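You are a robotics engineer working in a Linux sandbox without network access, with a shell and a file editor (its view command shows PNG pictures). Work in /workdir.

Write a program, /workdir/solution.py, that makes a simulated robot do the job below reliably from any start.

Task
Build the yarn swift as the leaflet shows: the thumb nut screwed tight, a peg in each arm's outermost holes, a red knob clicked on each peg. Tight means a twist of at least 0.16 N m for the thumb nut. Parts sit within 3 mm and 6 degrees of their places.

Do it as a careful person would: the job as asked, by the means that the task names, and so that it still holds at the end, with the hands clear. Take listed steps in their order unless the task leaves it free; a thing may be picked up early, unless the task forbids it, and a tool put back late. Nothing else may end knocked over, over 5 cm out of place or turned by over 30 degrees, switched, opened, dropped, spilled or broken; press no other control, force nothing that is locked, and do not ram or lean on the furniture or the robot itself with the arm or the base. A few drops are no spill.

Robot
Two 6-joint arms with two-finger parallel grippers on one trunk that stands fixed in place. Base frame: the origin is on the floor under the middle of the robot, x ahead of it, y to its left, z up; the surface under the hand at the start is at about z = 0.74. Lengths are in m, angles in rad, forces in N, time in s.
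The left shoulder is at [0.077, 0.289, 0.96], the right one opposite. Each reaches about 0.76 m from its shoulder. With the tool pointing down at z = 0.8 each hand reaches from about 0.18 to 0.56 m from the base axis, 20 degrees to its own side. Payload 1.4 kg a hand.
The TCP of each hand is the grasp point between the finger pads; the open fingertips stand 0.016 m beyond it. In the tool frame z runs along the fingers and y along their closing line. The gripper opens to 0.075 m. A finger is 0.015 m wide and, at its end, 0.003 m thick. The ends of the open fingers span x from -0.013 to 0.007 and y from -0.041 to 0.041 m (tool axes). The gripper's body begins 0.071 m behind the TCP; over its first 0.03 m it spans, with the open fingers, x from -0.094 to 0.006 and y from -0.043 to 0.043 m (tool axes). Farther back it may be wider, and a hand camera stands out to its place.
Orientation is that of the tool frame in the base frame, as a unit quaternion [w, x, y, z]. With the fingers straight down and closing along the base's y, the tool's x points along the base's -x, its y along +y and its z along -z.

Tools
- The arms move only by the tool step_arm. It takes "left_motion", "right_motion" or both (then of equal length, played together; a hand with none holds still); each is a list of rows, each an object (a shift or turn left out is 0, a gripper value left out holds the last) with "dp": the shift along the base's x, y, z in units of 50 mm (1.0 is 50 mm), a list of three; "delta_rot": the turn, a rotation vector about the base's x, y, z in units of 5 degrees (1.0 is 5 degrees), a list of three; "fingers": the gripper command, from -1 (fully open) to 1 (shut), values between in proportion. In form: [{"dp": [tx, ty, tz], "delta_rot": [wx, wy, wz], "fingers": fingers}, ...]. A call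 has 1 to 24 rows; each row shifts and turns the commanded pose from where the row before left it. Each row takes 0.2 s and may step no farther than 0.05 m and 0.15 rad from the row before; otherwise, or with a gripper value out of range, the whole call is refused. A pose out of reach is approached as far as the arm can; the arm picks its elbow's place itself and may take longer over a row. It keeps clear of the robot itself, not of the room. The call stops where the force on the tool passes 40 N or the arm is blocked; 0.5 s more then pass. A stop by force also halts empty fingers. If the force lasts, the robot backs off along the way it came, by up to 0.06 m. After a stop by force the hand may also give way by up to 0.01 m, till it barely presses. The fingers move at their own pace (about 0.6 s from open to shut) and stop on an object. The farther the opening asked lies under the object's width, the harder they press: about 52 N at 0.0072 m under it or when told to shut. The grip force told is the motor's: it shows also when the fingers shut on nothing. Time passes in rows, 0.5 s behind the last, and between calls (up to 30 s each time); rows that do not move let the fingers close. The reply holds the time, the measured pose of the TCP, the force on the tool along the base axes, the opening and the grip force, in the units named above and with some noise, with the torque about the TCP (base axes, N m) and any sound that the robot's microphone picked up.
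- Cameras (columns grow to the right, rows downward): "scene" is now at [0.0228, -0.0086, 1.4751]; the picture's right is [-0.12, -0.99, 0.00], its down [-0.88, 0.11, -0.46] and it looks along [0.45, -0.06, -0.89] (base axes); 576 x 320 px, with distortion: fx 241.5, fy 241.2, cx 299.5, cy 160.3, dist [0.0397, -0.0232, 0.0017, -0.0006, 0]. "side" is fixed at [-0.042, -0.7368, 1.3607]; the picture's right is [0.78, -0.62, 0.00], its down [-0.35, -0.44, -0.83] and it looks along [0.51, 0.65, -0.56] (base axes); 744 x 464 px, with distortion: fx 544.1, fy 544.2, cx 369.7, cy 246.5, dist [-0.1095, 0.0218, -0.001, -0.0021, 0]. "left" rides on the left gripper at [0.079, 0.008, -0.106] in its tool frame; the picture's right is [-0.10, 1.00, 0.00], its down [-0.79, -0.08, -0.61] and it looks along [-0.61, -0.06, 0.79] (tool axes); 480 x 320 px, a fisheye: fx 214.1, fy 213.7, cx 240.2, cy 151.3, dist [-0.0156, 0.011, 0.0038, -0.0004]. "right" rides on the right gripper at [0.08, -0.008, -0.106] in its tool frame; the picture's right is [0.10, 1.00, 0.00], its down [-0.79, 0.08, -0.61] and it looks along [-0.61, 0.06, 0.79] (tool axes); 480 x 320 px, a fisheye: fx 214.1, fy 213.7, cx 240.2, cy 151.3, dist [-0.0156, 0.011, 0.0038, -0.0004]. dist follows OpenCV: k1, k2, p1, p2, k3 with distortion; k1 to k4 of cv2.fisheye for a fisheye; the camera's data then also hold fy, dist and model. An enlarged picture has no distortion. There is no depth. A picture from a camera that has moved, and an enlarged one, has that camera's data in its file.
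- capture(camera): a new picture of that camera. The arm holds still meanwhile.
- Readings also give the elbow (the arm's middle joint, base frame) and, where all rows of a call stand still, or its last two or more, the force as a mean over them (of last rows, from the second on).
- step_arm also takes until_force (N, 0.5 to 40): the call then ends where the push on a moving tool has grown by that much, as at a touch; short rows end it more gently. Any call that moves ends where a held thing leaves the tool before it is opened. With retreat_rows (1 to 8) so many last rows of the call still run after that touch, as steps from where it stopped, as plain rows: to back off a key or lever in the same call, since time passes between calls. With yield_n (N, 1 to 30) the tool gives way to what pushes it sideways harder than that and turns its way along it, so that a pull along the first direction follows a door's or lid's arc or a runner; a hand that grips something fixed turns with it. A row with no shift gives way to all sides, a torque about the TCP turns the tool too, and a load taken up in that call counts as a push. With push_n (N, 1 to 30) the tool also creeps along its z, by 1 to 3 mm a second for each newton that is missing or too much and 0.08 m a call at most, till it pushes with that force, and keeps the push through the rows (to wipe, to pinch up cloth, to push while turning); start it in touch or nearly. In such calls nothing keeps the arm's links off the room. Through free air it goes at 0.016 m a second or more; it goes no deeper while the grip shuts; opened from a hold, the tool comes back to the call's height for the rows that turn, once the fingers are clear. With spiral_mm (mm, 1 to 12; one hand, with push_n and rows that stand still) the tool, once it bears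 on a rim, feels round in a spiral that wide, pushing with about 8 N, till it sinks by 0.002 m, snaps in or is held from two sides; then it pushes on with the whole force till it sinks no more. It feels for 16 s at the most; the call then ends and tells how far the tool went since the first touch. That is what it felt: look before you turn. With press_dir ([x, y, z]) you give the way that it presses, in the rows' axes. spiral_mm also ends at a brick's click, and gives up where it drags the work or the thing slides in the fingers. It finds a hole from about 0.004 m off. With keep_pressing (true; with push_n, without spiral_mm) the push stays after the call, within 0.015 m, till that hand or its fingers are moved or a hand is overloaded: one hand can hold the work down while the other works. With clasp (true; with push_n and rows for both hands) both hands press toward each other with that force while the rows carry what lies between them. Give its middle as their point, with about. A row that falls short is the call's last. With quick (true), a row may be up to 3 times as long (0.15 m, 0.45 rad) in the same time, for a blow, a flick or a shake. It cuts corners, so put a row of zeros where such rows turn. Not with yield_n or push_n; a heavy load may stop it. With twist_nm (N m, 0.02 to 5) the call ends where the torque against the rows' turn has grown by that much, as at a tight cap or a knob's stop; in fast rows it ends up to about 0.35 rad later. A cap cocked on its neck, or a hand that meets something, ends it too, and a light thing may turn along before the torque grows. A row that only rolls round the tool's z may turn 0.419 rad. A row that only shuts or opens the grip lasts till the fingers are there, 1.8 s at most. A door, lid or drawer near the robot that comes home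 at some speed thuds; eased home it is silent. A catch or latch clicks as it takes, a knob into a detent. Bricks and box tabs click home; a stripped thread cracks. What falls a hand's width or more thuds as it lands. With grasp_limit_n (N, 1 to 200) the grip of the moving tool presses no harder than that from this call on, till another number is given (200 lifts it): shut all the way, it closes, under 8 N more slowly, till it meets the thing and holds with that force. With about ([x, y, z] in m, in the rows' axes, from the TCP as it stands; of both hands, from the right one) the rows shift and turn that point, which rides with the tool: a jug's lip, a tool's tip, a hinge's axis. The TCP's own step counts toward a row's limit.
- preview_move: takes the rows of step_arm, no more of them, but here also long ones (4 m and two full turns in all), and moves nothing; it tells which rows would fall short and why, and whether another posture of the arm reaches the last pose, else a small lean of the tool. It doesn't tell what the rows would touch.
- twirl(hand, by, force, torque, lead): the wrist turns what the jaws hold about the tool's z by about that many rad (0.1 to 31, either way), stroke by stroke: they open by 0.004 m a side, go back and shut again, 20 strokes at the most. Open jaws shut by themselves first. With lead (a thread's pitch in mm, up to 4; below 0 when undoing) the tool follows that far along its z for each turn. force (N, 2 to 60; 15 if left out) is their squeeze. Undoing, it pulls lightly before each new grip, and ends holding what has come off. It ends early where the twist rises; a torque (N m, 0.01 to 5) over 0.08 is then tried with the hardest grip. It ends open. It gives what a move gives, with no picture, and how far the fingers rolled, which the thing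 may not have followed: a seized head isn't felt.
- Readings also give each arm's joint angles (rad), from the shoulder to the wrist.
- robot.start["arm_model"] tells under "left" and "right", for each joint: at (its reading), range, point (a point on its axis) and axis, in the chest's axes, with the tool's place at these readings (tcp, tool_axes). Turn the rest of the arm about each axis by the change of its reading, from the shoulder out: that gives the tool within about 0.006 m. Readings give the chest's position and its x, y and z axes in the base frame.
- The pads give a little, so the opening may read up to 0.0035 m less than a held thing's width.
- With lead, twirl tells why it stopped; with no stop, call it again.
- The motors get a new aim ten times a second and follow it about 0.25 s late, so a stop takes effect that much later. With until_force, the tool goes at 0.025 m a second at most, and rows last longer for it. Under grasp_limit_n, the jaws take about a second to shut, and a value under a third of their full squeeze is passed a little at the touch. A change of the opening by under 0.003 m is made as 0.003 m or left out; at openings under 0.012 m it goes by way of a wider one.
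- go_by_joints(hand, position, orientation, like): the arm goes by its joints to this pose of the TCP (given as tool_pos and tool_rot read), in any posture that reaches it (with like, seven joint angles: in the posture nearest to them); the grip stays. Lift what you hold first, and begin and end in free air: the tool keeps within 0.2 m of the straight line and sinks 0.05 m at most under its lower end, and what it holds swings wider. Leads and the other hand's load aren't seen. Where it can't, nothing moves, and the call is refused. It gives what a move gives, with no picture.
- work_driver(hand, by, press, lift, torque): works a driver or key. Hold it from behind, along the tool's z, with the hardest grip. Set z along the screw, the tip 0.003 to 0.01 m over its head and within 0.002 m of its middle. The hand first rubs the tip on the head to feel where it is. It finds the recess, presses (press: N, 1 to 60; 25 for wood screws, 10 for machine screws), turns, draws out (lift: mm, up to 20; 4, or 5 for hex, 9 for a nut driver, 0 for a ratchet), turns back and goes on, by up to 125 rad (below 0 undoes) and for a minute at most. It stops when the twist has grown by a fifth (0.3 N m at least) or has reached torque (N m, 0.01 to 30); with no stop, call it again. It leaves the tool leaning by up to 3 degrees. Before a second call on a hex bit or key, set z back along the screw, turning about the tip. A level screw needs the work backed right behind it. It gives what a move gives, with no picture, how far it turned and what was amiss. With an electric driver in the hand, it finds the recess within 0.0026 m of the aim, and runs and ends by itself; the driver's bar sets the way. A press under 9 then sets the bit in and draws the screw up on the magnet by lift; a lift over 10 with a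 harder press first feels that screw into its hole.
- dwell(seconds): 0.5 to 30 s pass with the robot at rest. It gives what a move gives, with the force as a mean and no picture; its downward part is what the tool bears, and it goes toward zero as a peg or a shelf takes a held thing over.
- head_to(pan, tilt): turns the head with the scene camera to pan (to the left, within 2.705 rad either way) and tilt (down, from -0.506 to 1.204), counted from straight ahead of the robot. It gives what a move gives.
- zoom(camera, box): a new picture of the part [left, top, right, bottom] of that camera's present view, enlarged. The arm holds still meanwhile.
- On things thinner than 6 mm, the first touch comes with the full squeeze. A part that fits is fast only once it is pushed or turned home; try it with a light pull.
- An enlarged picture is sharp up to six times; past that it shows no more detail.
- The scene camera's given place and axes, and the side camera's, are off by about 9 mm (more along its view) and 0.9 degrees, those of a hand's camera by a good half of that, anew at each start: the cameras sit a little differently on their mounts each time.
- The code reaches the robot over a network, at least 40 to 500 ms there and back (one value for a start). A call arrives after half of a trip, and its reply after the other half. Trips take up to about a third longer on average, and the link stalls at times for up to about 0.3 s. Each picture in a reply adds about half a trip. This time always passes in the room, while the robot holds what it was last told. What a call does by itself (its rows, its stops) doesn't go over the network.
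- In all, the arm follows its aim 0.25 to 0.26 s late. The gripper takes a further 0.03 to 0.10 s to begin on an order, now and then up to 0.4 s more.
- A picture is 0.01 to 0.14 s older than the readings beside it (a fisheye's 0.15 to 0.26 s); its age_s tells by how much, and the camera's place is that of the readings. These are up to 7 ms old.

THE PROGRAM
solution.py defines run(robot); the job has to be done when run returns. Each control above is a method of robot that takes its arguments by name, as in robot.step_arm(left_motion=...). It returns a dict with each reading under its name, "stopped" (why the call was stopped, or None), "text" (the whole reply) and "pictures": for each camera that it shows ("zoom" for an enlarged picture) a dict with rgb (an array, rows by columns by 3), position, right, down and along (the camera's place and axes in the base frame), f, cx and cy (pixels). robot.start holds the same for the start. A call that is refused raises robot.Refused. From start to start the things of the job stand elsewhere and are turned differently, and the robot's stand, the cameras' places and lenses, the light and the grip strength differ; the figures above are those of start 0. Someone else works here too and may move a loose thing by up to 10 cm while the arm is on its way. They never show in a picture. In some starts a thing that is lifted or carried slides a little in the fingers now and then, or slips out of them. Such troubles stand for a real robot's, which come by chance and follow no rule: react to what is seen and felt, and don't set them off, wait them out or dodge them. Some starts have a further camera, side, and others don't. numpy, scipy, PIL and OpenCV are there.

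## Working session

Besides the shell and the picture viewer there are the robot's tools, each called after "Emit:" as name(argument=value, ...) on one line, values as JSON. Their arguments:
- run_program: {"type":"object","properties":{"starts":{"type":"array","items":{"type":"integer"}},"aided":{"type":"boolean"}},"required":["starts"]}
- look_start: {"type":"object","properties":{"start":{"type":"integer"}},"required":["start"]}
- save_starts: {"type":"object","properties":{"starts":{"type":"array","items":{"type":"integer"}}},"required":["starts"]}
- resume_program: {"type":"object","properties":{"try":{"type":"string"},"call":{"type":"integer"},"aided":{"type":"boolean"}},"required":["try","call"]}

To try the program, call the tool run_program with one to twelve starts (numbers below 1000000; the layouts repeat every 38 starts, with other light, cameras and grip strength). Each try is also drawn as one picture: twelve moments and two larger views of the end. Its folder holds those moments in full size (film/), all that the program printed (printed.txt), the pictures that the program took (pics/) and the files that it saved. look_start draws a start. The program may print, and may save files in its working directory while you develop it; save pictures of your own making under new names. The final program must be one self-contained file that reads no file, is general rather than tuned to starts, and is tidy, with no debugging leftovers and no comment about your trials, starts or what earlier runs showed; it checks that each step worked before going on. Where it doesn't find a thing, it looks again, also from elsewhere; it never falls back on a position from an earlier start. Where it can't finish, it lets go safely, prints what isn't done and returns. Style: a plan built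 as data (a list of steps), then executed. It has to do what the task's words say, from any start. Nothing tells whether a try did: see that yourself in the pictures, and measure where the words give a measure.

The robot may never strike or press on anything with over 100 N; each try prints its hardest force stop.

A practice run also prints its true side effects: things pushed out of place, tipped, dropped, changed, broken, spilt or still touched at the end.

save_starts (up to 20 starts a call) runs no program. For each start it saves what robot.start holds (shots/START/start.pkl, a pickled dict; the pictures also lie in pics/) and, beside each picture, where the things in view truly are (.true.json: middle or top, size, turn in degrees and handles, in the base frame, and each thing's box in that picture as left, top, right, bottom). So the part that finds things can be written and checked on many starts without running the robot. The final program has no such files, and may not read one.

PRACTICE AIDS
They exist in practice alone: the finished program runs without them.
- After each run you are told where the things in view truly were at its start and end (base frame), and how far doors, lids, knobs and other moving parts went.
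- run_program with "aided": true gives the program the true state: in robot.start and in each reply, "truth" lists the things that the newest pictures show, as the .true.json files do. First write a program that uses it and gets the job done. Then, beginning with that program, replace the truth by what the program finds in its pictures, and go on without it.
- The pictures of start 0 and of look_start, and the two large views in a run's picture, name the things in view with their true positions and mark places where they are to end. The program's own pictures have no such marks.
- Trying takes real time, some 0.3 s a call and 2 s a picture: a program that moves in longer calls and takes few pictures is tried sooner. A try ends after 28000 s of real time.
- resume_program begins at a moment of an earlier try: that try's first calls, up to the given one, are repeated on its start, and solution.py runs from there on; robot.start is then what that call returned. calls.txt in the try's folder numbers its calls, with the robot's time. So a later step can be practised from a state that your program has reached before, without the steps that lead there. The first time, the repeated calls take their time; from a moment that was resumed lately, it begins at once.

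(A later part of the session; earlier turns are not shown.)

```bash
cd /workdir && cat src/h_skills.py
```

```text
# --------------------------------------------------------------------------- handling the parts

# degrees by which a part may lean when it is set down, the best first; at 90 it is laid down
LEANS = {**dict.fromkeys(KIT, (0, 12, -12, 22, -22, 32, -32, 90, -90)), **dict.fromkeys(BARS, (0,)),
         "peg": (90, 75, 60, 45, 30, -30, -45, -60, -75, -90)}
ASKEW = {"spacer": 1.2, "washer": 3, "nut": 2, "peg": 2, "knob": 2.5}     # degrees it may lean going on
NUT_HOME, THREAD = 0.077, 0.00125
SNUG, TIGHT, FIRM = 0.13, 0.19, 0.27                      # N m on the nut, beyond the wrist's friction
ROCK = 6 * DEG                                            # how far the arms give way to a push


class Fitter(Hands):
    """Taking, setting down, turning and fitting."""

    def __init__(self, robot):
        super().__init__(robot)
        self.wound, self.idle = 0.0, []                   # the nut's turns, and the twists that they took

    def take(self, plan):
        """Picks a part up; gives False, with the hand over it, if it lies otherwise than planned."""
        arm, part, width = plan.arm, plan.part, GRIPS[plan.part.kind][0]
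        part.T, offset = plan.stance, inv(plan.stance) @ plan.at
        self.park(but=arm)
        self.travel(arm, plan.at @ HOVER, width + GAPE)
        self.inspect(arm, part)
        change = untwist(inv(plan.stance) @ part.T)
        if np.linalg.norm(change[:3]) > 0.008 or np.linalg.norm(change[3:]) > 6 * DEG:
            return False
        at = part.T @ offset
        arm.move(shifted(at, Z * 0.002), pace=0.015)
        if arm.trim(at, PADS, np.diag([2 * MM, 2 * MM, 1.5 * MM] + [1.5 * DEG] * 3), 5) > 3:
            raise Setback(f"the {arm.hand} hand does not get round the {part.kind}")
        arm.grip(0)
        if not -0.0045 < arm.opening - width < 0.002:
            raise Setback(f"the fingers have not closed on the {part.kind}")
        if part.kind not in BARS:                         # once lifted, its distance is hard to tell
            self.look(arm, free=[part])
        T = inv(arm.T) @ part.T
        axis = T[:3, 1] if part.kind in BARS else T[:3, 2]
        T = turned(T, swing(axis, Y * axis if part.kind in BARS else axis - Y * axis), PADS)
        self.forget(part)
        part.T = part.home = shifted(T, -Y * T[1, 3])
        part.carried, part.solids, arm.load = True, part.solids + SHADED.get(part.kind, []), part
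        arm.move(shifted(arm.T, 0.035 * (Z if part.kind in (*BARS, *FIXTURES) else -arm.T[:3, 2])), pace=0.012)
        return True

    def let_go(self, arm, rise):
        part, arm.load = arm.load, None
        part = Body(part.kind, arm.T @ part.T)
        self.bodies.append(part)
        arm.grip(arm.opening + 0.013)
        arm.move(shifted(arm.T, Z * rise), pace=0.02)
        return part

    def set_down(self, arm, seats):
        """Stands the part in a hand on one of some places on the board."""
        part = arm.load
        plan = self.choose_put(arm, seats, 0.01, LEANS[part.kind]) if seats else Plan(np.inf)
        if plan.cost == np.inf:
            raise Setback(f"there is no place to set the {part.kind} down")
        self.travel(arm, shifted(plan.put, Z * 0.03) @ inv(part.T))
        self.look(arm, apply(arm.T, part.middle), [part])
        arm.move(shifted(plan.put, -Z * 0.003) @ inv(part.T), pace=0.01, free=False)
        part = self.let_go(arm, 0.05)
        x, y, _ = apply(inv(self.bodies[0].T), part.middle)
        toppled = 1 if part.kind == "peg" else part.toppled
        yaw = np.arctan2(*part.T[1::-1, 2 * (toppled == 1)]) - yaw_of(self.bodies[0].T)
        part.T = self.bodies[0].T @ rests(part.kind, x, y, yaw, toppled)[0]
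        self.inspect(arm, part)

    def put_aside(self, arm):
        self.set_down(arm, self.free_spots(arm.load, arm.T[:3, 3]))

    def relocate(self, part):
        """Moves a part that is awkward to take to a free spot."""
        spots, leans = self.free_spots(part, part.p), LEANS[part.kind]
        plan = self.choose(part, spots, 0.01, leans)
        if plan.cost < np.inf:
            if self.take(plan):
                self.set_down(plan.arm, spots)
            return
        for rotor, angle in itertools.product(self.built("lower arm"), (45, 22, -22, 90)):
            with supposing(rotor, rotor.T @ flat(0, 0, 0, angle * DEG)):
                plan = self.choose(part, spots, 0.01, leans)
            if plan.cost < np.inf:
                self.turn_arms(angle * DEG)
                return self.relocate(part)
        self.distrust(part)
        raise Setback(f"no hand can take the {part.kind}")

    def pushes(self, angle):
        """Ways to turn the arms with the side of the shut fingers: costs, hands and tool poses."""
        rotor, sign = self.one("lower arm"), np.sign(angle)
        corners = np.vstack([solid.samples for solid in gripper(0).solids])
        spokes = yaw_of(rotor.T) + np.arange(0, 4, 1 if self.built("upper arm") else 2) * np.pi / 2
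        for arm in self.arms:
            ways, costs = [], []
            for skew, pitch in itertools.product(range(-90, 91, 30), (0, 12, 24)):
                R = turn(Z * (arm.chain.bearing(rotor.p) + skew * DEG)) @ turn(-Y * pitch * DEG) @ DOWN
                points = corners @ R.T
                tips = points[points[:, 2] < points[:, 2].min() + 0.016]
                for spoke, radius in itertools.product(spokes, (0.075, 0.11)):
                    ways.append([])
                    costs.append(0.002 * pitch ** 2 + 0.5 * (radius < 0.1))
                    for step in np.r_[-sign * 0.014 / radius, np.linspace(0, angle, 5)]:
                        out = heading(spoke + step)
                        ahead = sign * np.cross(Z, out)
                        ways[-1].append(pose(rotor.p + radius * out - (0.015 + (tips @ ahead).max()) * ahead
                                             + Z * (0.002 - tips[:, 2].min()), R))
            ways = np.array(ways)
            lifted = nudged(ways[:, [0, -1]], np.r_[Z * 0.04, 0, 0, 0])
            costs = costs + 3 * strain(arm, np.concatenate([ways, lifted], 1)).mean(1)
            yield from ((cost, arm, way) for cost, way in zip(costs, ways) if cost < np.inf)

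    def push_arms(self, angle):
        """Turns the arms in one push; gives False if no hand can."""
        rotor, rooms, solids = self.one("lower arm"), [], hand_solids(0)
        for step in np.r_[0, np.linspace(0, angle, 5)]:
            with supposing(rotor, rotor.T @ flat(0, 0, 0, step)):
                rooms.append(self.room(*self.swift()[1:]))
        for _, arm, way in sorted(self.pushes(angle), key=lambda push: push[0]):
            if arm.load is None and all(room.gap(solids, shifted(T, Z * rise), 0.012) > 0.01
                                        for room, T in zip(rooms, way) for rise in (0, 0.04)):
                break
        else:
            return False
        self.park(but=arm)
        self.travel(arm, shifted(way[0], Z * 0.04), 0)
        before = flat(*rotor.p, yaw_of(rotor.T))
        self.look(arm, free=self.swift())
        if abs(wrap(yaw_of(rotor.T) - yaw_of(before))) < 4 * DEG:
            way = nudged(way, np.r_[rotor.p - before[:3, 3], 0, 0, 0])
            arm.move(way[0], pace=0.015)
            arm.follow(np.vstack([arm.line(*way[1:], pace=0.008)]), free=False)
            arm.move(shifted(arm.T, unit(way[-2, :3, 3] - way[-1, :3, 3]) * 0.003 + Z * 0.04), pace=0.02)
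            rotor.place(flat(*rotor.p, yaw_of(before) + angle))
            self.look(arm, free=self.swift())
        return True

    def turn_arms(self, angle, within=7 * DEG):
        """Turns the arms about the bolt by an angle."""
        rotor, foot = self.one("lower arm"), self.one("foot")
        left, most = angle, 100 * DEG
        goal = yaw_of(rotor.T) - yaw_of(foot.T) + angle
        for _ in range(10):
            if abs(left) < within:
                return
            if not self.push_arms(left / np.ceil(abs(left) / most)):
                most /= 2
            left = wrap(goal - yaw_of(rotor.T) + yaw_of(foot.T))
        raise Setback("the arms do not turn as they should")

    def line_up(self, arm, base, seat, entry, other, farther):
        """Brings the part in a hand over its seat, so that the shoulder alone lowers it in.

        Unless the other hand sees better, the part is taken to be so much farther off than it looks.
        """
        part, free = arm.load, [arm.load] + list(dict.fromkeys(self.swift() + base.chain))
        part.slack = 1.0
        for attempt in range(5):
            self.look(arm, apply(base.T @ seat, Z * entry), free,
                      wide=attempt == 0 or part.kind in BARS)
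            if base.support < 0.2 and base.seen > 30:
                raise Setback(f"the {base.kind} is not where it was")
            if other:
                self.cross_look(arm, other, base)
            held = shifted(part.T, farther * part.slack * unit(part.p - arm.mount[:3, 3]))
            (q,), (margin,) = arm.solve(shifted(base.T @ seat, Z * entry) @ inv(held), arm.q)
            if margin < 0 or np.linalg.norm(rotvec((inv(arm.T) @ arm.forward(q)[0][0])[:3, :3])) > 15 * DEG:
                raise Setback(f"the {part.kind} has turned in the fingers, or its place has")
            motion = arm.forward(q)[1][0][:, 1]
            motion, rate = motion / motion[2], np.eye(6)[1] / motion[2]
            askew, spin = ASKEW.get(part.kind, 1.5) * DEG, (1.5 if part.kind in LAPPED else 8) * DEG
            slack = np.diag([0.6 * MM, 0.6 * MM, 0, askew, askew, spin])
            slack[2], before = 0.002 * motion, arm.q
            left = arm.trim(arm.forward(q + 0.0055 * rate)[0][0], part.p, slack)
            if attempt and left < 1.6 and np.abs(arm.q - before).max() < 0.012 or attempt > 1 and left > 3:
                break
        if left > 2:
            raise Setback(f"the {part.kind} cannot be lined up from here")
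        return rate

    def insert(self, arm, base, seat):
        """Fits the part in a hand to its seat and lets go of it."""
        part, entry = arm.load, FITS[arm.load.kind][2]
        plan = self.choose_put(arm, [(0, base.T @ seat)], entry)
        part.tries += 1
        if plan.cost == np.inf:
            raise Setback(f"the {arm.hand} hand does not reach the {part.kind}'s place")
        seat = inv(base.T) @ plan.put

        def tool(height):
            return shifted(base.T @ seat, Z * height) @ inv(part.T)

        def height():
            return (arm.T @ part.T - base.T @ seat)[2, 3]

        finish = {"peg": self.press_peg, "knob": self.press_knob}.get(part.kind, self.slide_down)
        self.park(but=arm)
        self.travel(arm, tool(entry + 0.02))
        other = None if part.kind in BARS else self.watcher(arm, plan.put[:3, 3] + Z * entry)
        for farther in (0, -0.002, 0.002, -0.004):
            rate = self.line_up(arm, base, seat, entry, other, farther)
            path = [arm.q - rate * (height() - entry + 0.007) * t for t in (1 / 3, 2 / 3, 1)]
            arm.follow(path, free=False)
            if height() > entry - 0.003:
                arm.follow(path[-1:], free=False, push=4)
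            if finish(arm, tool, height):
                break
            print(f"the {part.kind} did not go in; once more")
            arm.move(tool(max(height(), 0) + 0.005), tool(entry + 0.012), pace=0.012, free=False)
        else:
            raise Setback(f"the {part.kind} does not go in")
        part = self.let_go(arm, {"peg": 0.06, "knob": 0.045}.get(part.kind, max(entry + 0.012, 0.03)))
        part.mount(base, spun_like(seat, inv(base.T) @ part.T) if part.kind == "lower arm" else seat)
        free = dict.fromkeys(self.swift() + [body for body in part.chain if body.kind in PLAY])
        self.look(arm, part.middle, list(free), wide=True)
        if part.support < 0.2 and part.seen > 10:
            self.forget(part)
            raise Setback(f"the {part.kind} is not seen in its place")

    def slide_down(self, arm, tool, height):
        """Lowers a part that has met the bolt's end down the bolt."""
        part, entry = arm.load, FITS[arm.load.kind][2]
        if height() > entry - 0.002:
            return False
        for level in (0.014, -0.004) if part.kind in LAPPED else (-0.004,):
            for aim in np.linspace(height(), level, int(abs(height() - level) / 0.02) + 2)[1:]:
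                arm.move(tool(aim), pace=0.008, free=False)
                if height() > max(aim, 0) + 0.011:
                    return False
            if level > 0:
                self.look(arm, apply(arm.T, part.p), [part] + self.swift())
                arm.trim(tool(level), part.p, np.diag([2 * MM, 2 * MM, 3 * MM, 2 * DEG, 2 * DEG, 0.8 * DEG]), 4)
        tips = apply(inv(part.T), np.vstack([solid.corners for solid in FINGERS[1]]))[:, 2].min()
        if height() + min(tips, 0) > 0.002:
            arm.move(tool(-0.004), free=False, push=5)
            arm.relax()
        return height() + min(tips, 0) < 0.0045

    def rocked(self, T, tilt):
        """A tool pose at an arm's end, when the arms have given way by a tilt."""
        hub = self.one("lower arm").p
        return turned(T, np.cross(Z, unit((T[:3, 3] - hub) * [1, 1, 0])) * tilt, hub)

    def press_peg(self, arm, tool, height):
        """Pushes a peg home; one that has missed its hole stands too high at the arms' stop."""
        path = arm.line(tool(0.002), self.rocked(tool(0), ROCK), pace=0.006)
        arm.follow(path, free=False)
        if height() > -0.013:
            arm.follow(path[-1:], free=False, push=4)
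        if height() > -0.0115:
            return False
        arm.press(-7 * Z)
        arm.move(self.rocked(tool(0), DEG), pace=0.008, free=False)
        return True

    def press_knob(self, arm, tool, height):
        """Presses a knob on, harder and harder, till it is heard to snap."""
        arm.heard = ""
        arm.move(self.rocked(tool(0), ROCK), pace=0.006, free=False)
        way = self.rocked(pose(arm.T[:3, 3]), 2 * ROCK)[:3, :3] @ -Z       # inward, lest the swift tip
        for force in (8, 12, 15, 18, 21, 24):
            before = arm.T
            arm.press(force * way)
            if "snap" in arm.heard or "click" in arm.heard:
                arm.relax()
                arm.move(self.rocked(tool(0), DEG), pace=0.008, free=False)
                return True
            if height() < -0.035 or force > 12 and np.linalg.norm((arm.T - before)[:2, 3]) > 0.004:
                break                                     # it skids off the pin
        arm.relax()
        return False

    def stroke(self, nut):
        """The hand, grasp and yaws of the longest clockwise turn that can be given the nut."""
        best = (-np.inf,)
        for arm, pitch in itertools.product(self.arms, range(0, 25, 6)):
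            yaws, way = arm.chain.bearing(nut.p) + np.arange(135, -136, -7.5) * DEG, grasp("nut", pitch * DEG)
            poses = np.array([[flat(*nut.p[:2], TOP + z, yaw) @ way for z in (NUT_HOME, 0.105)] for yaw in yaws])
            runs = itertools.groupby(zip(np.isfinite(strain(arm, poses)).all(1), yaws), key=lambda r: r[0])
            for run in ([yaw for _, yaw in group] for ok, group in runs if ok):
                best = max(best, (len(run) - 0.4 * pitch, arm, way, np.array(run)), key=lambda b: b[0])
        if len(best) == 1 or len(best[3]) < 6:
            raise Setback("no hand can turn the nut")
        return best[1:]

    def wind(self, arm, path):
        """One stroke on the gripped nut. Once it is snug, it is pressed hard, so that the feet
        hold on the board, and turned on. Gives the steps made and the twist then reached."""
        done, twists = 0, []
        while done < len(path) - 1 and len(twists) < 5 and max(twists, default=0) < FIRM:
            steps = 2 if twists else 4 if self.wound > 4.4 or not self.idle else 16
            arm.follow(path[done + 1:done + 1 + steps], free=False, push=17 if twists else 9)
            done = min(done + steps, len(path) - 1)
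            twist = arm.twist - np.median(self.idle or [min(arm.twist, 0.25)])
            if twists or twist > SNUG:
                twists.append(twist)
            else:
                self.idle.append(arm.twist)
            if twists and self.wound < 3.5:
                raise Setback("the nut binds before it is down")
        return done, max(twists[1:] + [twist for twist in twists if twist > FIRM], default=0)

    def screw(self, nut):
        """Screws the nut down, stroke by stroke, till it is tight."""
        foot, free = nut.base, self.swift() + [nut]
        arm, way, yaws = self.stroke(nut)

        def tool(yaw, rise=0.002):
            return flat(*(nut.p + Z * rise), yaw) @ way

        self.park(but=arm)
        self.travel(arm, tool(yaws[0], 0.025), 0.055)
        self.look(arm, nut.middle, free, wide=True)
        arm.move(tool(yaws[0]), pace=0.012)
        self.look(arm, nut.middle, free)
        for _ in range(int(10 * 2 * np.pi / np.ptp(yaws))):
            arm.trim(tool(yaws[0]), PADS, np.diag([1.5 * MM] * 3 + [1.5 * DEG] * 2 + [8 * DEG]), 3)
            arm.grip(0)
            if abs(arm.opening - GRIPS["nut"][0]) > 0.003:
                raise Setback("the fingers have not closed on the nut")
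            done, twist = self.wind(arm, arm.solve([tool(yaw) for yaw in yaws])[0])
            arm.relax()
            arm.grip(0.055)
            turns = (yaws[0] - yaws[done]) / (2 * np.pi)
            self.wound += turns
            nut.mount(foot, flat(0, 0, max(NUT_HOME, nut.seat[2, 3] - THREAD * turns)))
            arm.follow(arm.solve([tool(yaw, 0.004) for yaw in yaws[done::-1]])[0])
            self.look(arm, nut.middle, free, wide=self.wound > 4.4)
            if twist > TIGHT and nut.seat[2, 3] < NUT_HOME + 0.004:
                arm.move(tool(yaws[0], 0.025), pace=0.015)
                return
        raise Setback("the nut does not come tight")
```

```bash
cd /workdir && cat src/i_plan.py && cat src/g_hands.py
```

```text
# --------------------------------------------------------------------------- the job

class Builder(Fitter):
    """The steps of the plan. Each one returns at once if its result stands already."""

    def __init__(self, robot):
        super().__init__(robot)
        self.sited = self.tight = False
        self.site = None

    def goals(self, kind, seats):
        """Seats as costs and poses. Close to a shoulder, a peg comes down too slanted;
        beyond the bolt, the wrist leans the wrong way for the push that a knob needs."""
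        def cost(p):
            return max(0, {"peg": 120 * (0.28 - min(arm.chain.distance(p) for arm in self.arms)),
                           "knob": 40 * (p[0] + 0.03 - self.one("foot").p[0])}.get(kind, 0))
        return [(cost(T[:3, 3]), T) for T in (base.T @ seat for base, seat in seats)]

    def plan_for(self, part, seats):
        """The best way to bring a part to a seat; the lower arm has to suit the upper one too."""
        goals = self.goals(part.kind, seats)
        for k, (_, T) in enumerate(goals if part.kind == "lower arm" else []):
            with supposing(part, T):
                plans = [self.plan_for(bar, [(part, flat(0, 0, 0, np.pi / 2))])
                         for bar in self.loose("upper arm")]
            goals[k] = min([20.0] + [plan.cost for plan in plans]), T
        return self.choose(part, goals, FITS[part.kind][2])

    def best_turn(self, kind, planner):
        """The turn of the arms, most often none, after which the planner finds the best plan."""
        angles = {"upper arm": (30, -30, 60, -60, 90), "peg": (90, -90, 180), "knob": (90, -90, 180)}
        rotor, best = (self.built("lower arm") or self.all("foot"))[0], (np.inf, 0, Plan(np.inf))
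        for angle in np.array((0, *angles.get(kind, ()))) * DEG:
            extra = (2 + abs(angle) / 2) * (angle != 0)
            if best[0] > extra + 4:
                with supposing(rotor, rotor.T @ flat(0, 0, 0, angle)):
                    for plan in planner():
                        best = min(best, (plan.cost + extra, angle, plan), key=lambda b: b[0])
        return best[1:]

    def fetch(self, kind):
        """Takes a loose part to its seat, or does what has to come before that."""
        parts, seats = self.loose(kind), self.seats(kind)
        ready = [part for part in parts if kind == "peg" or not part.askew]
        angle, plan = self.best_turn(kind, lambda: (self.plan_for(part, seats) for part in ready))
        if plan.cost == np.inf:
            self.relocate(parts[0])
        elif angle:
            self.turn_arms(angle)
        elif self.take(plan):
            self.insert(plan.arm, *seats[plan.seat])

    def carry_on(self, arm):
        """Tries once more to fit the part that a hand is left holding; then takes it anew."""
        part, seats = arm.load, self.seats(arm.load.kind)
        angle, plan = self.best_turn(part.kind, lambda: [self.choose_put(
            arm, self.goals(part.kind, seats), FITS[part.kind][2])])
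        if plan.cost == np.inf or part.tries >= (4 if part.kind == "peg" else 2):
            self.put_aside(arm)
        elif angle:
            self.turn_arms(angle)
        else:
            self.insert(arm, *seats[plan.seat])

    def build(self, kind, count=1):
        """Sees to it that so many parts of a kind are in their seats."""
        for _ in range(12):
            if len(self.built(kind)) >= count:
                return
            holder = next((arm for arm in self.arms if arm.load), None)
            if holder and holder.load.kind != kind:
                self.put_aside(holder)
            elif not holder and not self.loose(kind):
                self.survey(kind)
                if not self.loose(kind) and len(self.built(kind)) < count:
                    raise Setback(f"no {kind} is to be seen")
            else:
                if kind in ("peg", "knob"):               # over a foot the arms bear a push
                    self.align_arms(np.pi / 2, 8 * DEG)
                self.carry_on(holder) if holder else self.fetch(kind)
        raise Setback(f"the {kind} cannot be taken")

    def find_parts(self):
        """Finds the board and the parts; after a setback, checks what was known of them."""
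        if not self.bodies:
            self.robot.head_to(pan=-0.05, tilt=1.0)
        else:
            self.take_stock()
        if not self.all("foot") and not self.site or not all(arm.calibrated for arm in self.arms):
            self.survey()
            if not self.all("foot") or not all(arm.calibrated for arm in self.arms):
                raise Setback("the pictures do not show enough to begin")

    def sites(self, foot, cross):
        """Poses near the foot's own where the swift has room and the hands reach it, with costs."""
        clutter, tall = self.clutter(foot, cross), self.clutter(foot, above=0.05)
        spokes = np.linspace(-0.125, 0.125, 11)[:, None, None] * [X, Y]
        hubs = []
        for shift in itertools.product(np.arange(-0.042, 0.043, 0.014), repeat=2):
            hub, far = foot.p + (*shift, 0), np.hypot(*shift)
            near, farther = sorted(arm.chain.distance(hub) for arm in self.arms)
            if far < 0.043:
                hubs.append((50 * max(0, near - 0.41) + 10 * max(0, farther - 0.5) + 8 * far
                             + 300 * max(0, 0.205 - tall(hub)) + 15 * max(0, 0.13 - clutter(hub)), hub))
        hubs = sorted(hubs, key=lambda h: h[0])
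        for cost, hub in hubs[:3] + [h for h in hubs[3:] if np.allclose(h[1], foot.p)]:
            for angle in np.arange(-45, 91, 15) * DEG:
                T = flat(*hub, yaw_of(foot.T) + angle)
                if clutter(apply(T, spokes)).min() > 0.03:
                    yield cost + 0.3 * abs(angle) + 1.0 * (not np.allclose(T, foot.T, atol=1e-3)), T

    def site_foot(self):
        """Shifts and turns the foot a little, if the hands reach it much better that way."""
        while not self.sited:
            holder = next((arm for arm in self.arms if arm.load), None)
            if holder:
                self.set_down(holder, self.site)
                self.sited = True
                return
            if not self.all("foot") or not self.all("cross foot"):
                self.survey()
            foot, cross, sites = self.one("foot"), self.one("cross foot"), []
            for cost, T in self.sites(foot, cross):
                with supposing(foot, T):
                    sites.append((cost + min(30, self.plan_for(cross, self.seats(cross.kind)).cost), T))
            plan = self.choose(foot, sites, 0.01)
            best = min(sites, key=lambda site: site[0], default=(0, foot.T))[1]
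            self.sited = plan.cost == np.inf or np.allclose(best, foot.T, atol=1e-3)
            if not self.sited:
                self.site = [sites[plan.seat]]
                self.take(plan)

    def clear_nook(self):
        """Moves the small parts that the arms would shut in, or that lean under them."""
        for _ in range(8):
            hub = self.one("foot").p
            parts = [part for part in self.loose("nut") + self.loose("knob")
                     if np.linalg.norm(part.p - hub) < 0.2 and (part.p[0] < 0.3 or part.askew)]
            if not parts or self.built("cross foot") or any(arm.load for arm in self.arms):
                return
            self.relocate(parts[0])

    def tighten(self):
        if not self.tight:
            self.screw(self.built("nut")[0])
            self.tight = True

    def align_arms(self, period=np.pi, within=3 * DEG):
        """Turns the lower arm into line with the foot, or with either foot."""
        self.turn_arms(wrap(yaw_of(self.one("foot").T) - yaw_of(self.one("lower arm").T), period), within)

    def review(self):
        self.take_stock()
        if self.missing():
            raise Setback(f"a {self.missing()[0]} is not in its place")

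    def recover(self):
        """Takes all push off the hands, frees empty ones and lifts them clear."""
        for arm in self.arms:
            if arm.T[2, 3] < TOP + 0.2:
                with contextlib.suppress(Setback, self.robot.Refused):
                    arm.shunned.append(arm.q if arm.goal is None else arm.goal)
                    arm.relax()
                    if arm.load is None and arm.shut:
                        arm.grip(arm.opening + 0.014)
                    room, solids = self.room(), hand_solids(arm.opening, arm.load)
                    rungs = arm.rungs(arm.q, 6)
                    gaps = [room.gap(solids, T, 0.012) for T in arm.forward(np.array(rungs))[0]]
                    arm.follow(rungs[:max(2, np.argmax(gaps) + 1)], free=False)

    def give_up(self):
        """Sets down what the hands hold and takes them away."""
        for arm in self.arms:
            with contextlib.suppress(Setback, self.robot.Refused):
                if arm.load is not None:
                    self.put_aside(arm)
        with contextlib.suppress(Setback, self.robot.Refused):
            self.park()


PLAN = [
    ("find the parts", Builder.find_parts),
    ("set the foot within reach", Builder.site_foot),
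    ("clear the room for the swift", Builder.clear_nook),
    ("lap the cross foot over the foot", Builder.build, "cross foot"),
    ("put the spacer on the bolt", Builder.build, "spacer"),
    ("put the washer on the bolt", Builder.build, "washer"),
    ("put the arm with its notch up on the bolt", Builder.build, "lower arm"),
    ("lap the other arm over it", Builder.build, "upper arm"),
    ("put the thumb nut on the bolt", Builder.build, "nut"),
    ("screw the thumb nut tight", Builder.tighten),
    *[(f"push peg {n} into an outermost hole", Builder.build, "peg", n) for n in (1, 2, 3, 4)],
    *[(f"click knob {n} onto a peg", Builder.build, "knob", n) for n in (1, 2, 3, 4)],
    ("turn the arms into line with the feet", Builder.align_arms),
    ("take the hands away and check the swift", Builder.review),
]
TRIES = 6


def run(robot):
    """Works through the plan; after a setback it goes through it again from the top."""
    builder, setbacks, index = Builder(robot), Counter(), 0
    while index < len(PLAN):
        name, action, *arguments = PLAN[index]
        try:
            action(builder, *arguments)
            index += 1
        except (Setback, robot.Refused) as trouble:
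            print(f"{name}: {trouble}")
            setbacks[name] += 1
            builder.recover()
            if setbacks[name] == TRIES:
                builder.give_up()
                print("Not done:", "; ".join(step[0] for step in PLAN[index:]))
                return
            index = 0
    print("The yarn swift is built.")


# --------------------------------------------------------------------------- choosing grasps

DOWN = np.diag([-1.0, 1.0, -1.0])
PARK = (0.26, 0.37, 1.01)
# where a hand looks from, in the board's frame: x, y to its own side, and its turn inward
VANTAGES = ((-0.1, 0.22, 70), (-0.1, 0.08, 20), (-0.08, 0.33, 0), (-0.02, 0.25, -50))
LOOKOUTS = ((0.33, 0.3, 1.01), (0.36, 0.37, 1.01), (0.3, 0.39, 1.01), (0.43, 0.39, 1.01), (0.35, 0.24, 1.03))
# kind: width between the fingers, height of the fingertips over the part's underside
GRIPS = {**{kind: (0.030, 0.003) for kind in BARS}, "spacer": (0.040, 0.003), "washer": (0.034, 0.0015),
         "nut": (0.027, 0.005), "peg": (0.014, 0.045), "knob": (0.024, 0.0025)}
GAPE = 0.016                                              # room round a part between the open fingers
HOVER = pose(-Z * 0.05)                                   # from a grasp back to where the hand looks at it
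Plan = namedtuple("Plan", "cost arm part stance at seat put", defaults=[None] * 6)


def grasp(kind, pitch, along=0.0):
    """The tool's pose in a part's frame; a pitch above zero leans the wrist back."""
    height = GRIPS[kind][1] + 0.007 * (abs(np.cos(pitch)) + abs(np.sin(pitch)))
    return pose((along, 0, height), turn(-Y * pitch) @ DOWN) @ pose(-PADS)


@functools.cache
def grasps(kind, toppled):
    """Costs of the ways to hold a kind of part, and these ways."""
    if kind in BARS:
        offsets = {"foot": (38, 55, -38), "lower arm": (25, 35, -25, -35, -45)}.get(kind, (28, 38, -38, -48))
        ways = [(0.002 * pitch ** 2 + 0.02 * abs(along) + (along < 0), grasp(kind, pitch * DEG, along * MM))
                for pitch in range(-8, 33, 8) for along in offsets]
    else:
        ways = [(0.002 * (pitch - 8) ** 2 + 1.5 * (abs(pitch) > 40), grasp(kind, pitch * DEG))
                for pitch in range(-44, 45, 8)]
        ways += [(0.08 * pitch + 0.2 * back, grasp(kind, side * pitch * DEG, -side * back * MM))
                 for pitch in (*range(52, 93, 5), 102, 112, 122) for side in (1, -1) if toppled == 1
                 for back in ((4.5,) if kind == "peg" else (0, 3.5))]
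    if toppled == 2:
        ways = [(cost, upended(kind) @ T) for cost, T in ways]
    if kind == "washer":                                  # on its post it can be taken deeper
        ways += [(cost - 1.5, shifted(T, -Z * 0.004)) for cost, T in ways]
    part = Room([Body(kind, pose())])
    ways = [way for way in ways if part.gap(SHAPES["gripper"] + SHAPES["camera"], way[1]) > 0.004]
    return tuple(map(np.array, zip(*ways)))


def spins(kind):
    """The turns about its own z that leave a part looking the same."""
    return [flat(0, 0, 0, yaw) for yaw in np.arange(0, 360, 180 if kind in BARS else 15) * DEG]


def strain(arm, poses):
    """How awkward each tool pose is for an arm; inf where it is out of reach."""
    costs = np.full(poses.shape[:-2], np.inf)
    likely = (poses[..., 2, 2] < -0.4) & (arm.chain.distance(poses[..., :3, 3]) < 0.75)
    if likely.any():
        q, margin = arm.solve(poses[likely])
        room = np.maximum(np.minimum(q - arm.chain.low, arm.chain.high - q), 0.01)
        cost = 0.1 * q[:, 5] ** 2 + (0.05 / room).sum(1) + 0.3 / room[:, 2] + 4 * np.maximum(0.72 - room[:, 2], 0)
        cost += sum(3 * np.exp(-((q - bad) ** 2).sum(1) / 0.1) for bad in arm.shunned)
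        cost[(margin < 0.06) | (room[:, 2] < 0.33)] = np.inf
        read_poses = arm.chain.forward(q)[0]
        for k in np.flatnonzero(np.isfinite(cost) & (read_poses[:, 0, 3] < 0.33)):
            if (SHAPES["platform"][0].gap(apply(read_poses[k], HAND_POINTS)) < PLATFORM_GAP).any():
                cost[k] = np.inf
        costs[likely] = cost
    return costs


HAND_POINTS = np.vstack([solid.samples[::2] for solid in hand_solids(0.045)])
PLATFORM_GAP = np.where(HAND_POINTS[:, 0] > 0.05, 0.01, 0.021)       # the camera may come closer


@contextlib.contextmanager
def supposing(body, T):
    before = body.T
    body.place(T)
    try:
        yield
    finally:
        body.place(before)


class Hands(Bench):
    """Getting about without touching anything."""

    def room(self, *but, arm=None):
        """What a hand has to keep off; given an arm, the other hand is part of it."""
        things = [body for body in self.around() if body not in but]
        things += [Body("backdrop", board.T) for board in self.all("board")] + [self.trunk]
        for other in self.arms:
            if arm not in (None, other):
                things.append(Body("gripper", other.T))
                things[-1].solids = hand_solids(other.opening, other.load)
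        return Room(things)

    def clutter(self, *but, above=0.003):
        """A function that tells how far points are, seen from above, from what stands on the board."""
        points = np.vstack([solid.samples for solid in self.room(*but).solids])
        tree = cKDTree(points[points[:, 2] > TOP + above, :2])
        return lambda where: tree.query(np.asarray(where)[..., :2])[0]

    def travel(self, arm, goal, grip=None):
        """Goes to a tool pose by a way that is lifted, and bent, just enough to clear everything."""
        q, margin = arm.solve(goal)
        if margin[0] < 0:
            raise Setback(f"the {arm.hand} hand does not reach that far")
        solids, room = hand_solids(max(arm.opening, grip or 0), arm.load), self.room(arm=arm)
        ends, arm.goal = arm.forward(np.array([arm.q, q[0]]))[0], q[0]
        allowed = np.array([room.gap(solids, T) - 0.002 for T in ends])
        leeway = min(0.015, room.wrist_gap(arm, np.array([arm.q, arm.goal])) - 0.002)

        def better(best, corners):
            """Of two ways, the one that lacks the smaller share of the clearance it should have."""
            path = arm.sweep(*corners, arm.goal, pace=0.015)
            lack = max(0.0, (leeway - room.wrist_gap(arm, path)) / 0.02)
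            for T in arm.forward(path)[0]:
                away = np.linalg.norm(ends[:, :3, 3] - T[:3, 3], axis=1)
                need = min(0.018, *(allowed + 0.2 * np.maximum(away - 0.03, 0)))
                lack = max(lack, (need - room.gap(solids, T, need)) / (max(need, 0) + 0.004))
                if lack >= best[0]:
                    return best
            return lack, corners

        heights, best, chance = ends[:, 2, 3], (np.inf,), np.random.default_rng(len(arm.shunned))
        ladders = [arm.rungs(end, int((heights.max() + 0.22 - z) / 0.02)) for end, z in zip((arm.q, arm.goal), heights)]
        for level in np.arange(heights.min(), heights.max() + 0.2, 0.02):
            if best[0] > 0:
                best = better(best, [rungs[max(0, round((level - z) / 0.02))] for rungs, z in zip(ladders, heights)])
        best = best[0], np.linspace(*best[1], 3)
        for _ in range(300):
            if best[0] > 0.15:
                bend = chance.normal(0, chance.choice([0.04, 0.12]), (3, 6)) * (chance.random((3, 1)) < 0.5)
                best = better(best, np.clip(best[1] + bend, arm.chain.low + 0.04, arm.chain.high - 0.04))
        if best[0] > 0.6:
            raise Setback(f"the {arm.hand} hand finds no clear way")
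        closing = grip is not None and grip < arm.opening - 0.002
        reply = arm.follow(arm.sweep(*best[1], arm.goal), None if closing else grip)
        if reply["stopped"] or np.linalg.norm(arm.T[:3, 3] - goal[:3, 3]) > 0.025:
            raise Setback(f"the {arm.hand} hand did not arrive")
        if closing:
            arm.grip(grip)

    def park(self, but=None):
        """Takes the hands out of the way."""
        for arm in self.arms:
            place = np.array((0.36, 0.3, 1.0) if arm.load and arm.load.kind in BARS else PARK) * [1, arm.side, 1]
            if arm is not but and np.linalg.norm(arm.T[:3, 3] - place) > 0.04:
                self.travel(arm, pose(place, turn(Z * arm.chain.bearing(place)) @ DOWN))

    @staticmethod
    def in_sight(arm, T, point):
        """Whether a point, with room around it, shows past the open fingers of a hand at T."""
        P = apply(inv(T @ arm.mount), point + 0.035 * np.vstack([np.zeros(3), np.eye(3), -np.eye(3)]))
        return (arm.lens.shows(arm.lens.project(P), 25).all()
                and np.isinf(cast([(gripper(OPEN), inv(arm.mount))], unit(P))[0]).all())

    def watcher(self, arm, point):
        """Aims the other hand's camera at a point from the side; gives that hand, if it can."""
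        other = self.arms[arm is self.arms[0]]
        ways = np.array([pose(place, turn(Z * (np.arctan2(*(point - place)[1::-1]) + other.side * aside))
                              @ turn(-Y * pitch * DEG) @ DOWN)
                         for place in np.array(LOOKOUTS) * [1, other.side, 1]
                         for aside in (0, 0.35, 0.7) for pitch in (20, 35, 50)])
        ways = ways[[self.in_sight(other, T, point) for T in ways]]
        eyes = (ways @ other.mount)[:, :3, 3]
        alike = unit(eyes - point) @ unit((arm.T @ arm.mount)[:3, 3] - point)
        costs = strain(other, ways) + 5 * np.abs(np.linalg.norm(eyes - point, axis=1) - 0.45) + 3 * alike ** 4
        room, hand = self.room(arm=other), Body("gripper", pose())
        hand.solids = hand_solids(arm.opening)
        for k in np.argsort(costs)[:np.isfinite(costs).sum() * (other.load is None)]:
            hidden = cast([(hand, shifted(arm.T, -eyes[k] - Z * 0.02))], unit(point - eyes[k])[None])[0][0]
            if (hidden > np.linalg.norm(point - eyes[k]) - 0.02 and room.gap(hand_solids(OPEN), ways[k], 0.06) > 0.05
                    and room.wrist_gap(other, other.solve(ways[k])[0]) > 0.02):
                self.travel(other, ways[k], OPEN)
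                self.look(other)
                return other
        return None

    def view_from(self, arm, x, y, inward):
        """Takes an empty hand high over the board and gives what its camera shows."""
        place = apply(self.one("board").T, (x, arm.side * y, 0.18))
        place[0] = max(place[0], 0.3)
        ways = np.array([pose(place, turn(-Z * arm.side * inward * DEG) @ turn(-Y * pitch * DEG) @ DOWN)
                         for pitch in (0, 10, 20, 30)])
        self.park(but=arm)
        self.travel(arm, ways[np.isfinite(strain(arm, ways)).argmax()], OPEN)
        if arm.calibrated:
            return self.look(arm, place * [1, 1, 0] + Z * TOP, self.swift())
        sight, arm.calibrated = self.calibrate(arm), True
        return sight

    def take_stock(self):
        """Takes the hands away, follows a swift that has moved and forgets parts that are gone."""
        self.park()
        sight = self.overview()
        self.adjust(sight, self.around(), self.swift() + self.built("peg"), 0.11)
        for part in self.bodies[1:]:
            if (part.kind in ("peg", "knob") or not part.base and not part.riders) and part in self.bodies:
                if Search(sight, self.around()).gain(part)[1] < -0.03 and part.support < 0.3:
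                    self.forget(part)

    def glean(self, sight, arm, due):
        """Adds the missing parts that a sight shows: in their seats, if they are due, or loose."""
        for kind in (due, "knob") if due else ():
            for base, seat in self.seats(kind):
                if kind in self.missing():
                    part = Search(sight, self.around(arm)).trial(kind, inv(self.bodies[0].T) @ base.T @ seat)
                    if (part.support > 0.65 and part.seen > 10 and part.total > 15
                            and np.linalg.norm(part.p - (base.T @ seat)[:3, 3]) < 0.005):
                        part.mount(base, spun_like(seat, inv(base.T) @ part.T) if kind == "lower arm" else seat)
                        self.bodies.append(part)
        self.bodies += Search(sight, self.around(arm), self.phantoms).find(self.missing())
        return sight, arm

    def survey(self, due=None):
        """Looks for all parts whose place is not known, from more and more viewpoints."""
        self.park()
        sights = [self.glean(self.overview(), None, due)]
        for vantage, arm in itertools.product(VANTAGES, self.arms):
            if arm.load is None and (self.missing() or not arm.calibrated):
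                with contextlib.suppress(Setback):
                    sights.append(self.glean(self.view_from(arm, *vantage), arm, due))
        for (phantoms, sure), (sight, arm) in itertools.product(((self.phantoms, 0.3), ((), 0.5)), sights):
            self.bodies += Search(sight, self.around(arm), phantoms).find(self.missing(), sure)

    @staticmethod
    def first_clear(arm, poses, starts, costs, opening, room):
        """The cheapest of some tool poses that the hand can come to from its start."""
        solids = hand_solids(opening)
        for k in np.argsort(costs)[:np.isfinite(costs).sum()]:
            way = (starts[k] - poses[k])[:3, 3]
            if (all(room.gap(solids, shifted(poses[k], way * t), 0.002) > 0.0012 for t in (0, 0.25, 0.6, 1))
                    and room.wrist_gap(arm, arm.solve([poses[k], starts[k]])[0]) > 0.015):
                return costs[k], k
        return np.inf, 0

    def best_put(self, arm, puts, costs, opening, entry, room):
        """The easiest of some tool poses to come down to from the height entry."""
        starts = nudged(puts, np.r_[Z * (entry + 0.02), 0, 0, 0])
        return self.first_clear(arm, puts, starts, costs + strain(arm, np.array([puts, starts])).sum(0), opening, room)

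    @staticmethod
    def places(kind, seats, leans):
        """All poses that put a part on one of the seats: their costs, seats' numbers and poses.

        A part that is laid down had best have its top toward the robot.
        """
        corners, found = np.vstack([solid.corners for solid in SHAPES[kind]]), []
        for lean in leans:
            R, laid = turn(Y * lean * DEG), max(abs(lean), leans[0]) > 45
            leaning = pose((-R[0, 2] * extent(kind)[1] / 2, 0, -(corners @ R[2]).min()), R)
            for (k, (cost, T)), spin in itertools.product(enumerate(seats), spins(kind)):
                put = T @ spin @ leaning
                found.append((cost + 0.003 * (abs(lean) - leans[0]) ** 2 + 3 * laid * (1 + put[0, 2]), k, put))
        return map(np.array, zip(*found))

    @staticmethod
    def stances(part):
        """All poses that a part may be taken to have, and the hand's extra roll: with costs."""
        if part.kind in BARS:
            return [(0.01 * roll ** 2, part.T @ spin,
                     pose(Z * 0.02 * abs(np.sin(roll * DEG)), turn(X * roll * DEG)))
                    for spin in spins(part.kind) for roll in (0, 5, -5, 10, -10, 14, -14, 18, -18)]
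        ends, middle = [part.T], Z * extent(part.kind)[1] / 2
        if part.kind == "spacer" and part.toppled:
            ends.append(part.T @ upended(part.kind))
        stances = [(0, T @ spin, pose()) for T in ends for spin in spins(part.kind)]
        if part.askew and not part.toppled:               # the closing fingers right it
            stances += [(8 * abs(roll), T, turned(pose(), X * roll, middle)) for _, T, _ in stances
                        for roll in -np.arcsin(T[2, 1]) * np.array([0.5, 1]) if abs(roll) > 5 * DEG]
        return stances

    def choose(self, part, seats, entry, leans=(0,)):
        """The easiest way to take a part and put it on one of the seats, (cost, pose) pairs,
        coming down from the height entry."""
        best, room, width = Plan(np.inf), self.room(part), GRIPS[part.kind][0]
        above = Room(self.bodies[:1] + [body for body in self.swift()[1:] if body is not part])
        if not seats or above.gap(part.solids, shifted(part.T, Z * (0.066 - extent(part.kind)[1] / 2))) < 0.006:
            return best
        grasp_costs, ways = grasps(part.kind, part.toppled)
        place_costs, numbers, places = self.places(part.kind, seats, leans)
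        stance_costs, stances, rolls = map(np.array, zip(*self.stances(part)))
        picks = (stances @ rolls)[None] @ ways[:, None]
        for arm in self.arms:
            pick_costs = grasp_costs[:, None] + stance_costs + strain(arm, np.array([picks, picks @ HOVER])).sum(0)
            for g in np.argsort(pick_costs.min(1)):
                if pick_costs[g].min() + place_costs.min() + 0.7 >= best.cost:
                    break
                put_cost, k = self.best_put(arm, places @ ways[g], place_costs, width + 0.012, entry, room)
                if put_cost + pick_costs[g].min() < best.cost:
                    pick_cost, j = self.first_clear(arm, picks[g], picks[g] @ HOVER, pick_costs[g], width + GAPE, room)
                    if put_cost + pick_cost < best.cost:
                        best = Plan(put_cost + pick_cost, arm, part, stances[j], picks[g, j], numbers[k], places[k])
        return best

    def choose_put(self, arm, seats, entry, leans=(0,)):
        """The easiest pose on one of the seats for the part that a hand holds."""
        costs, numbers, places = self.places(arm.load.kind, seats, leans)
        cost, k = self.best_put(arm, places @ inv(arm.load.T), costs, arm.opening + 0.012, entry, self.room())
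        return Plan(cost, arm, arm.load, seat=numbers[k], put=places[k])

    def free_spots(self, part, near):
        """A few places on the board where a part is in nobody's way and easy to take."""
        clutter, board = self.clutter(part), self.one("board").T
        radius = extent(part.kind)[0] + 0.035 * (part.kind == "peg")
        hubs = [foot.p for foot in self.all("foot") if foot is not part]
        length = max(0, np.ptp(np.vstack([solid.corners for solid in part.solids])[:, 0]) / 2 - radius)
        line = np.linspace(-length, length, 13)[:, None] * X
        spots = []
        for x, y, yaw in itertools.product(np.arange(-0.11, 0.15, 0.04), np.arange(-0.36, 0.37, 0.04),
                                           np.arange(0, 180, 15 if part.kind in BARS else 180) * DEG):
            T = board @ flat(x, y, 0, yaw)
            points, local = apply(T, line), apply(flat(x, y, 0, yaw), line)[:, :2] / MM
            gap = clutter(points).min() - radius
            if gap > 0.014 and T[0, 3] > 0.25 and ((local > MAT[:, 0]) & (local < MAT[:, 1])).all():
                reach = min(arm.chain.distance(T[:3, 3]) for arm in self.arms)
                spots.append((3 * np.linalg.norm(T[:3, 3] - near) + 15 * abs(reach - 0.33)
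                              + 100 * max(0, 0.035 - gap)
                              + sum(40 * max(0, 0.23 - np.linalg.norm(T[:3, 3] - hub)) for hub in hubs), T))
        return sorted(spots, key=lambda spot: spot[0])[:12 if part.kind in BARS else 3]
```

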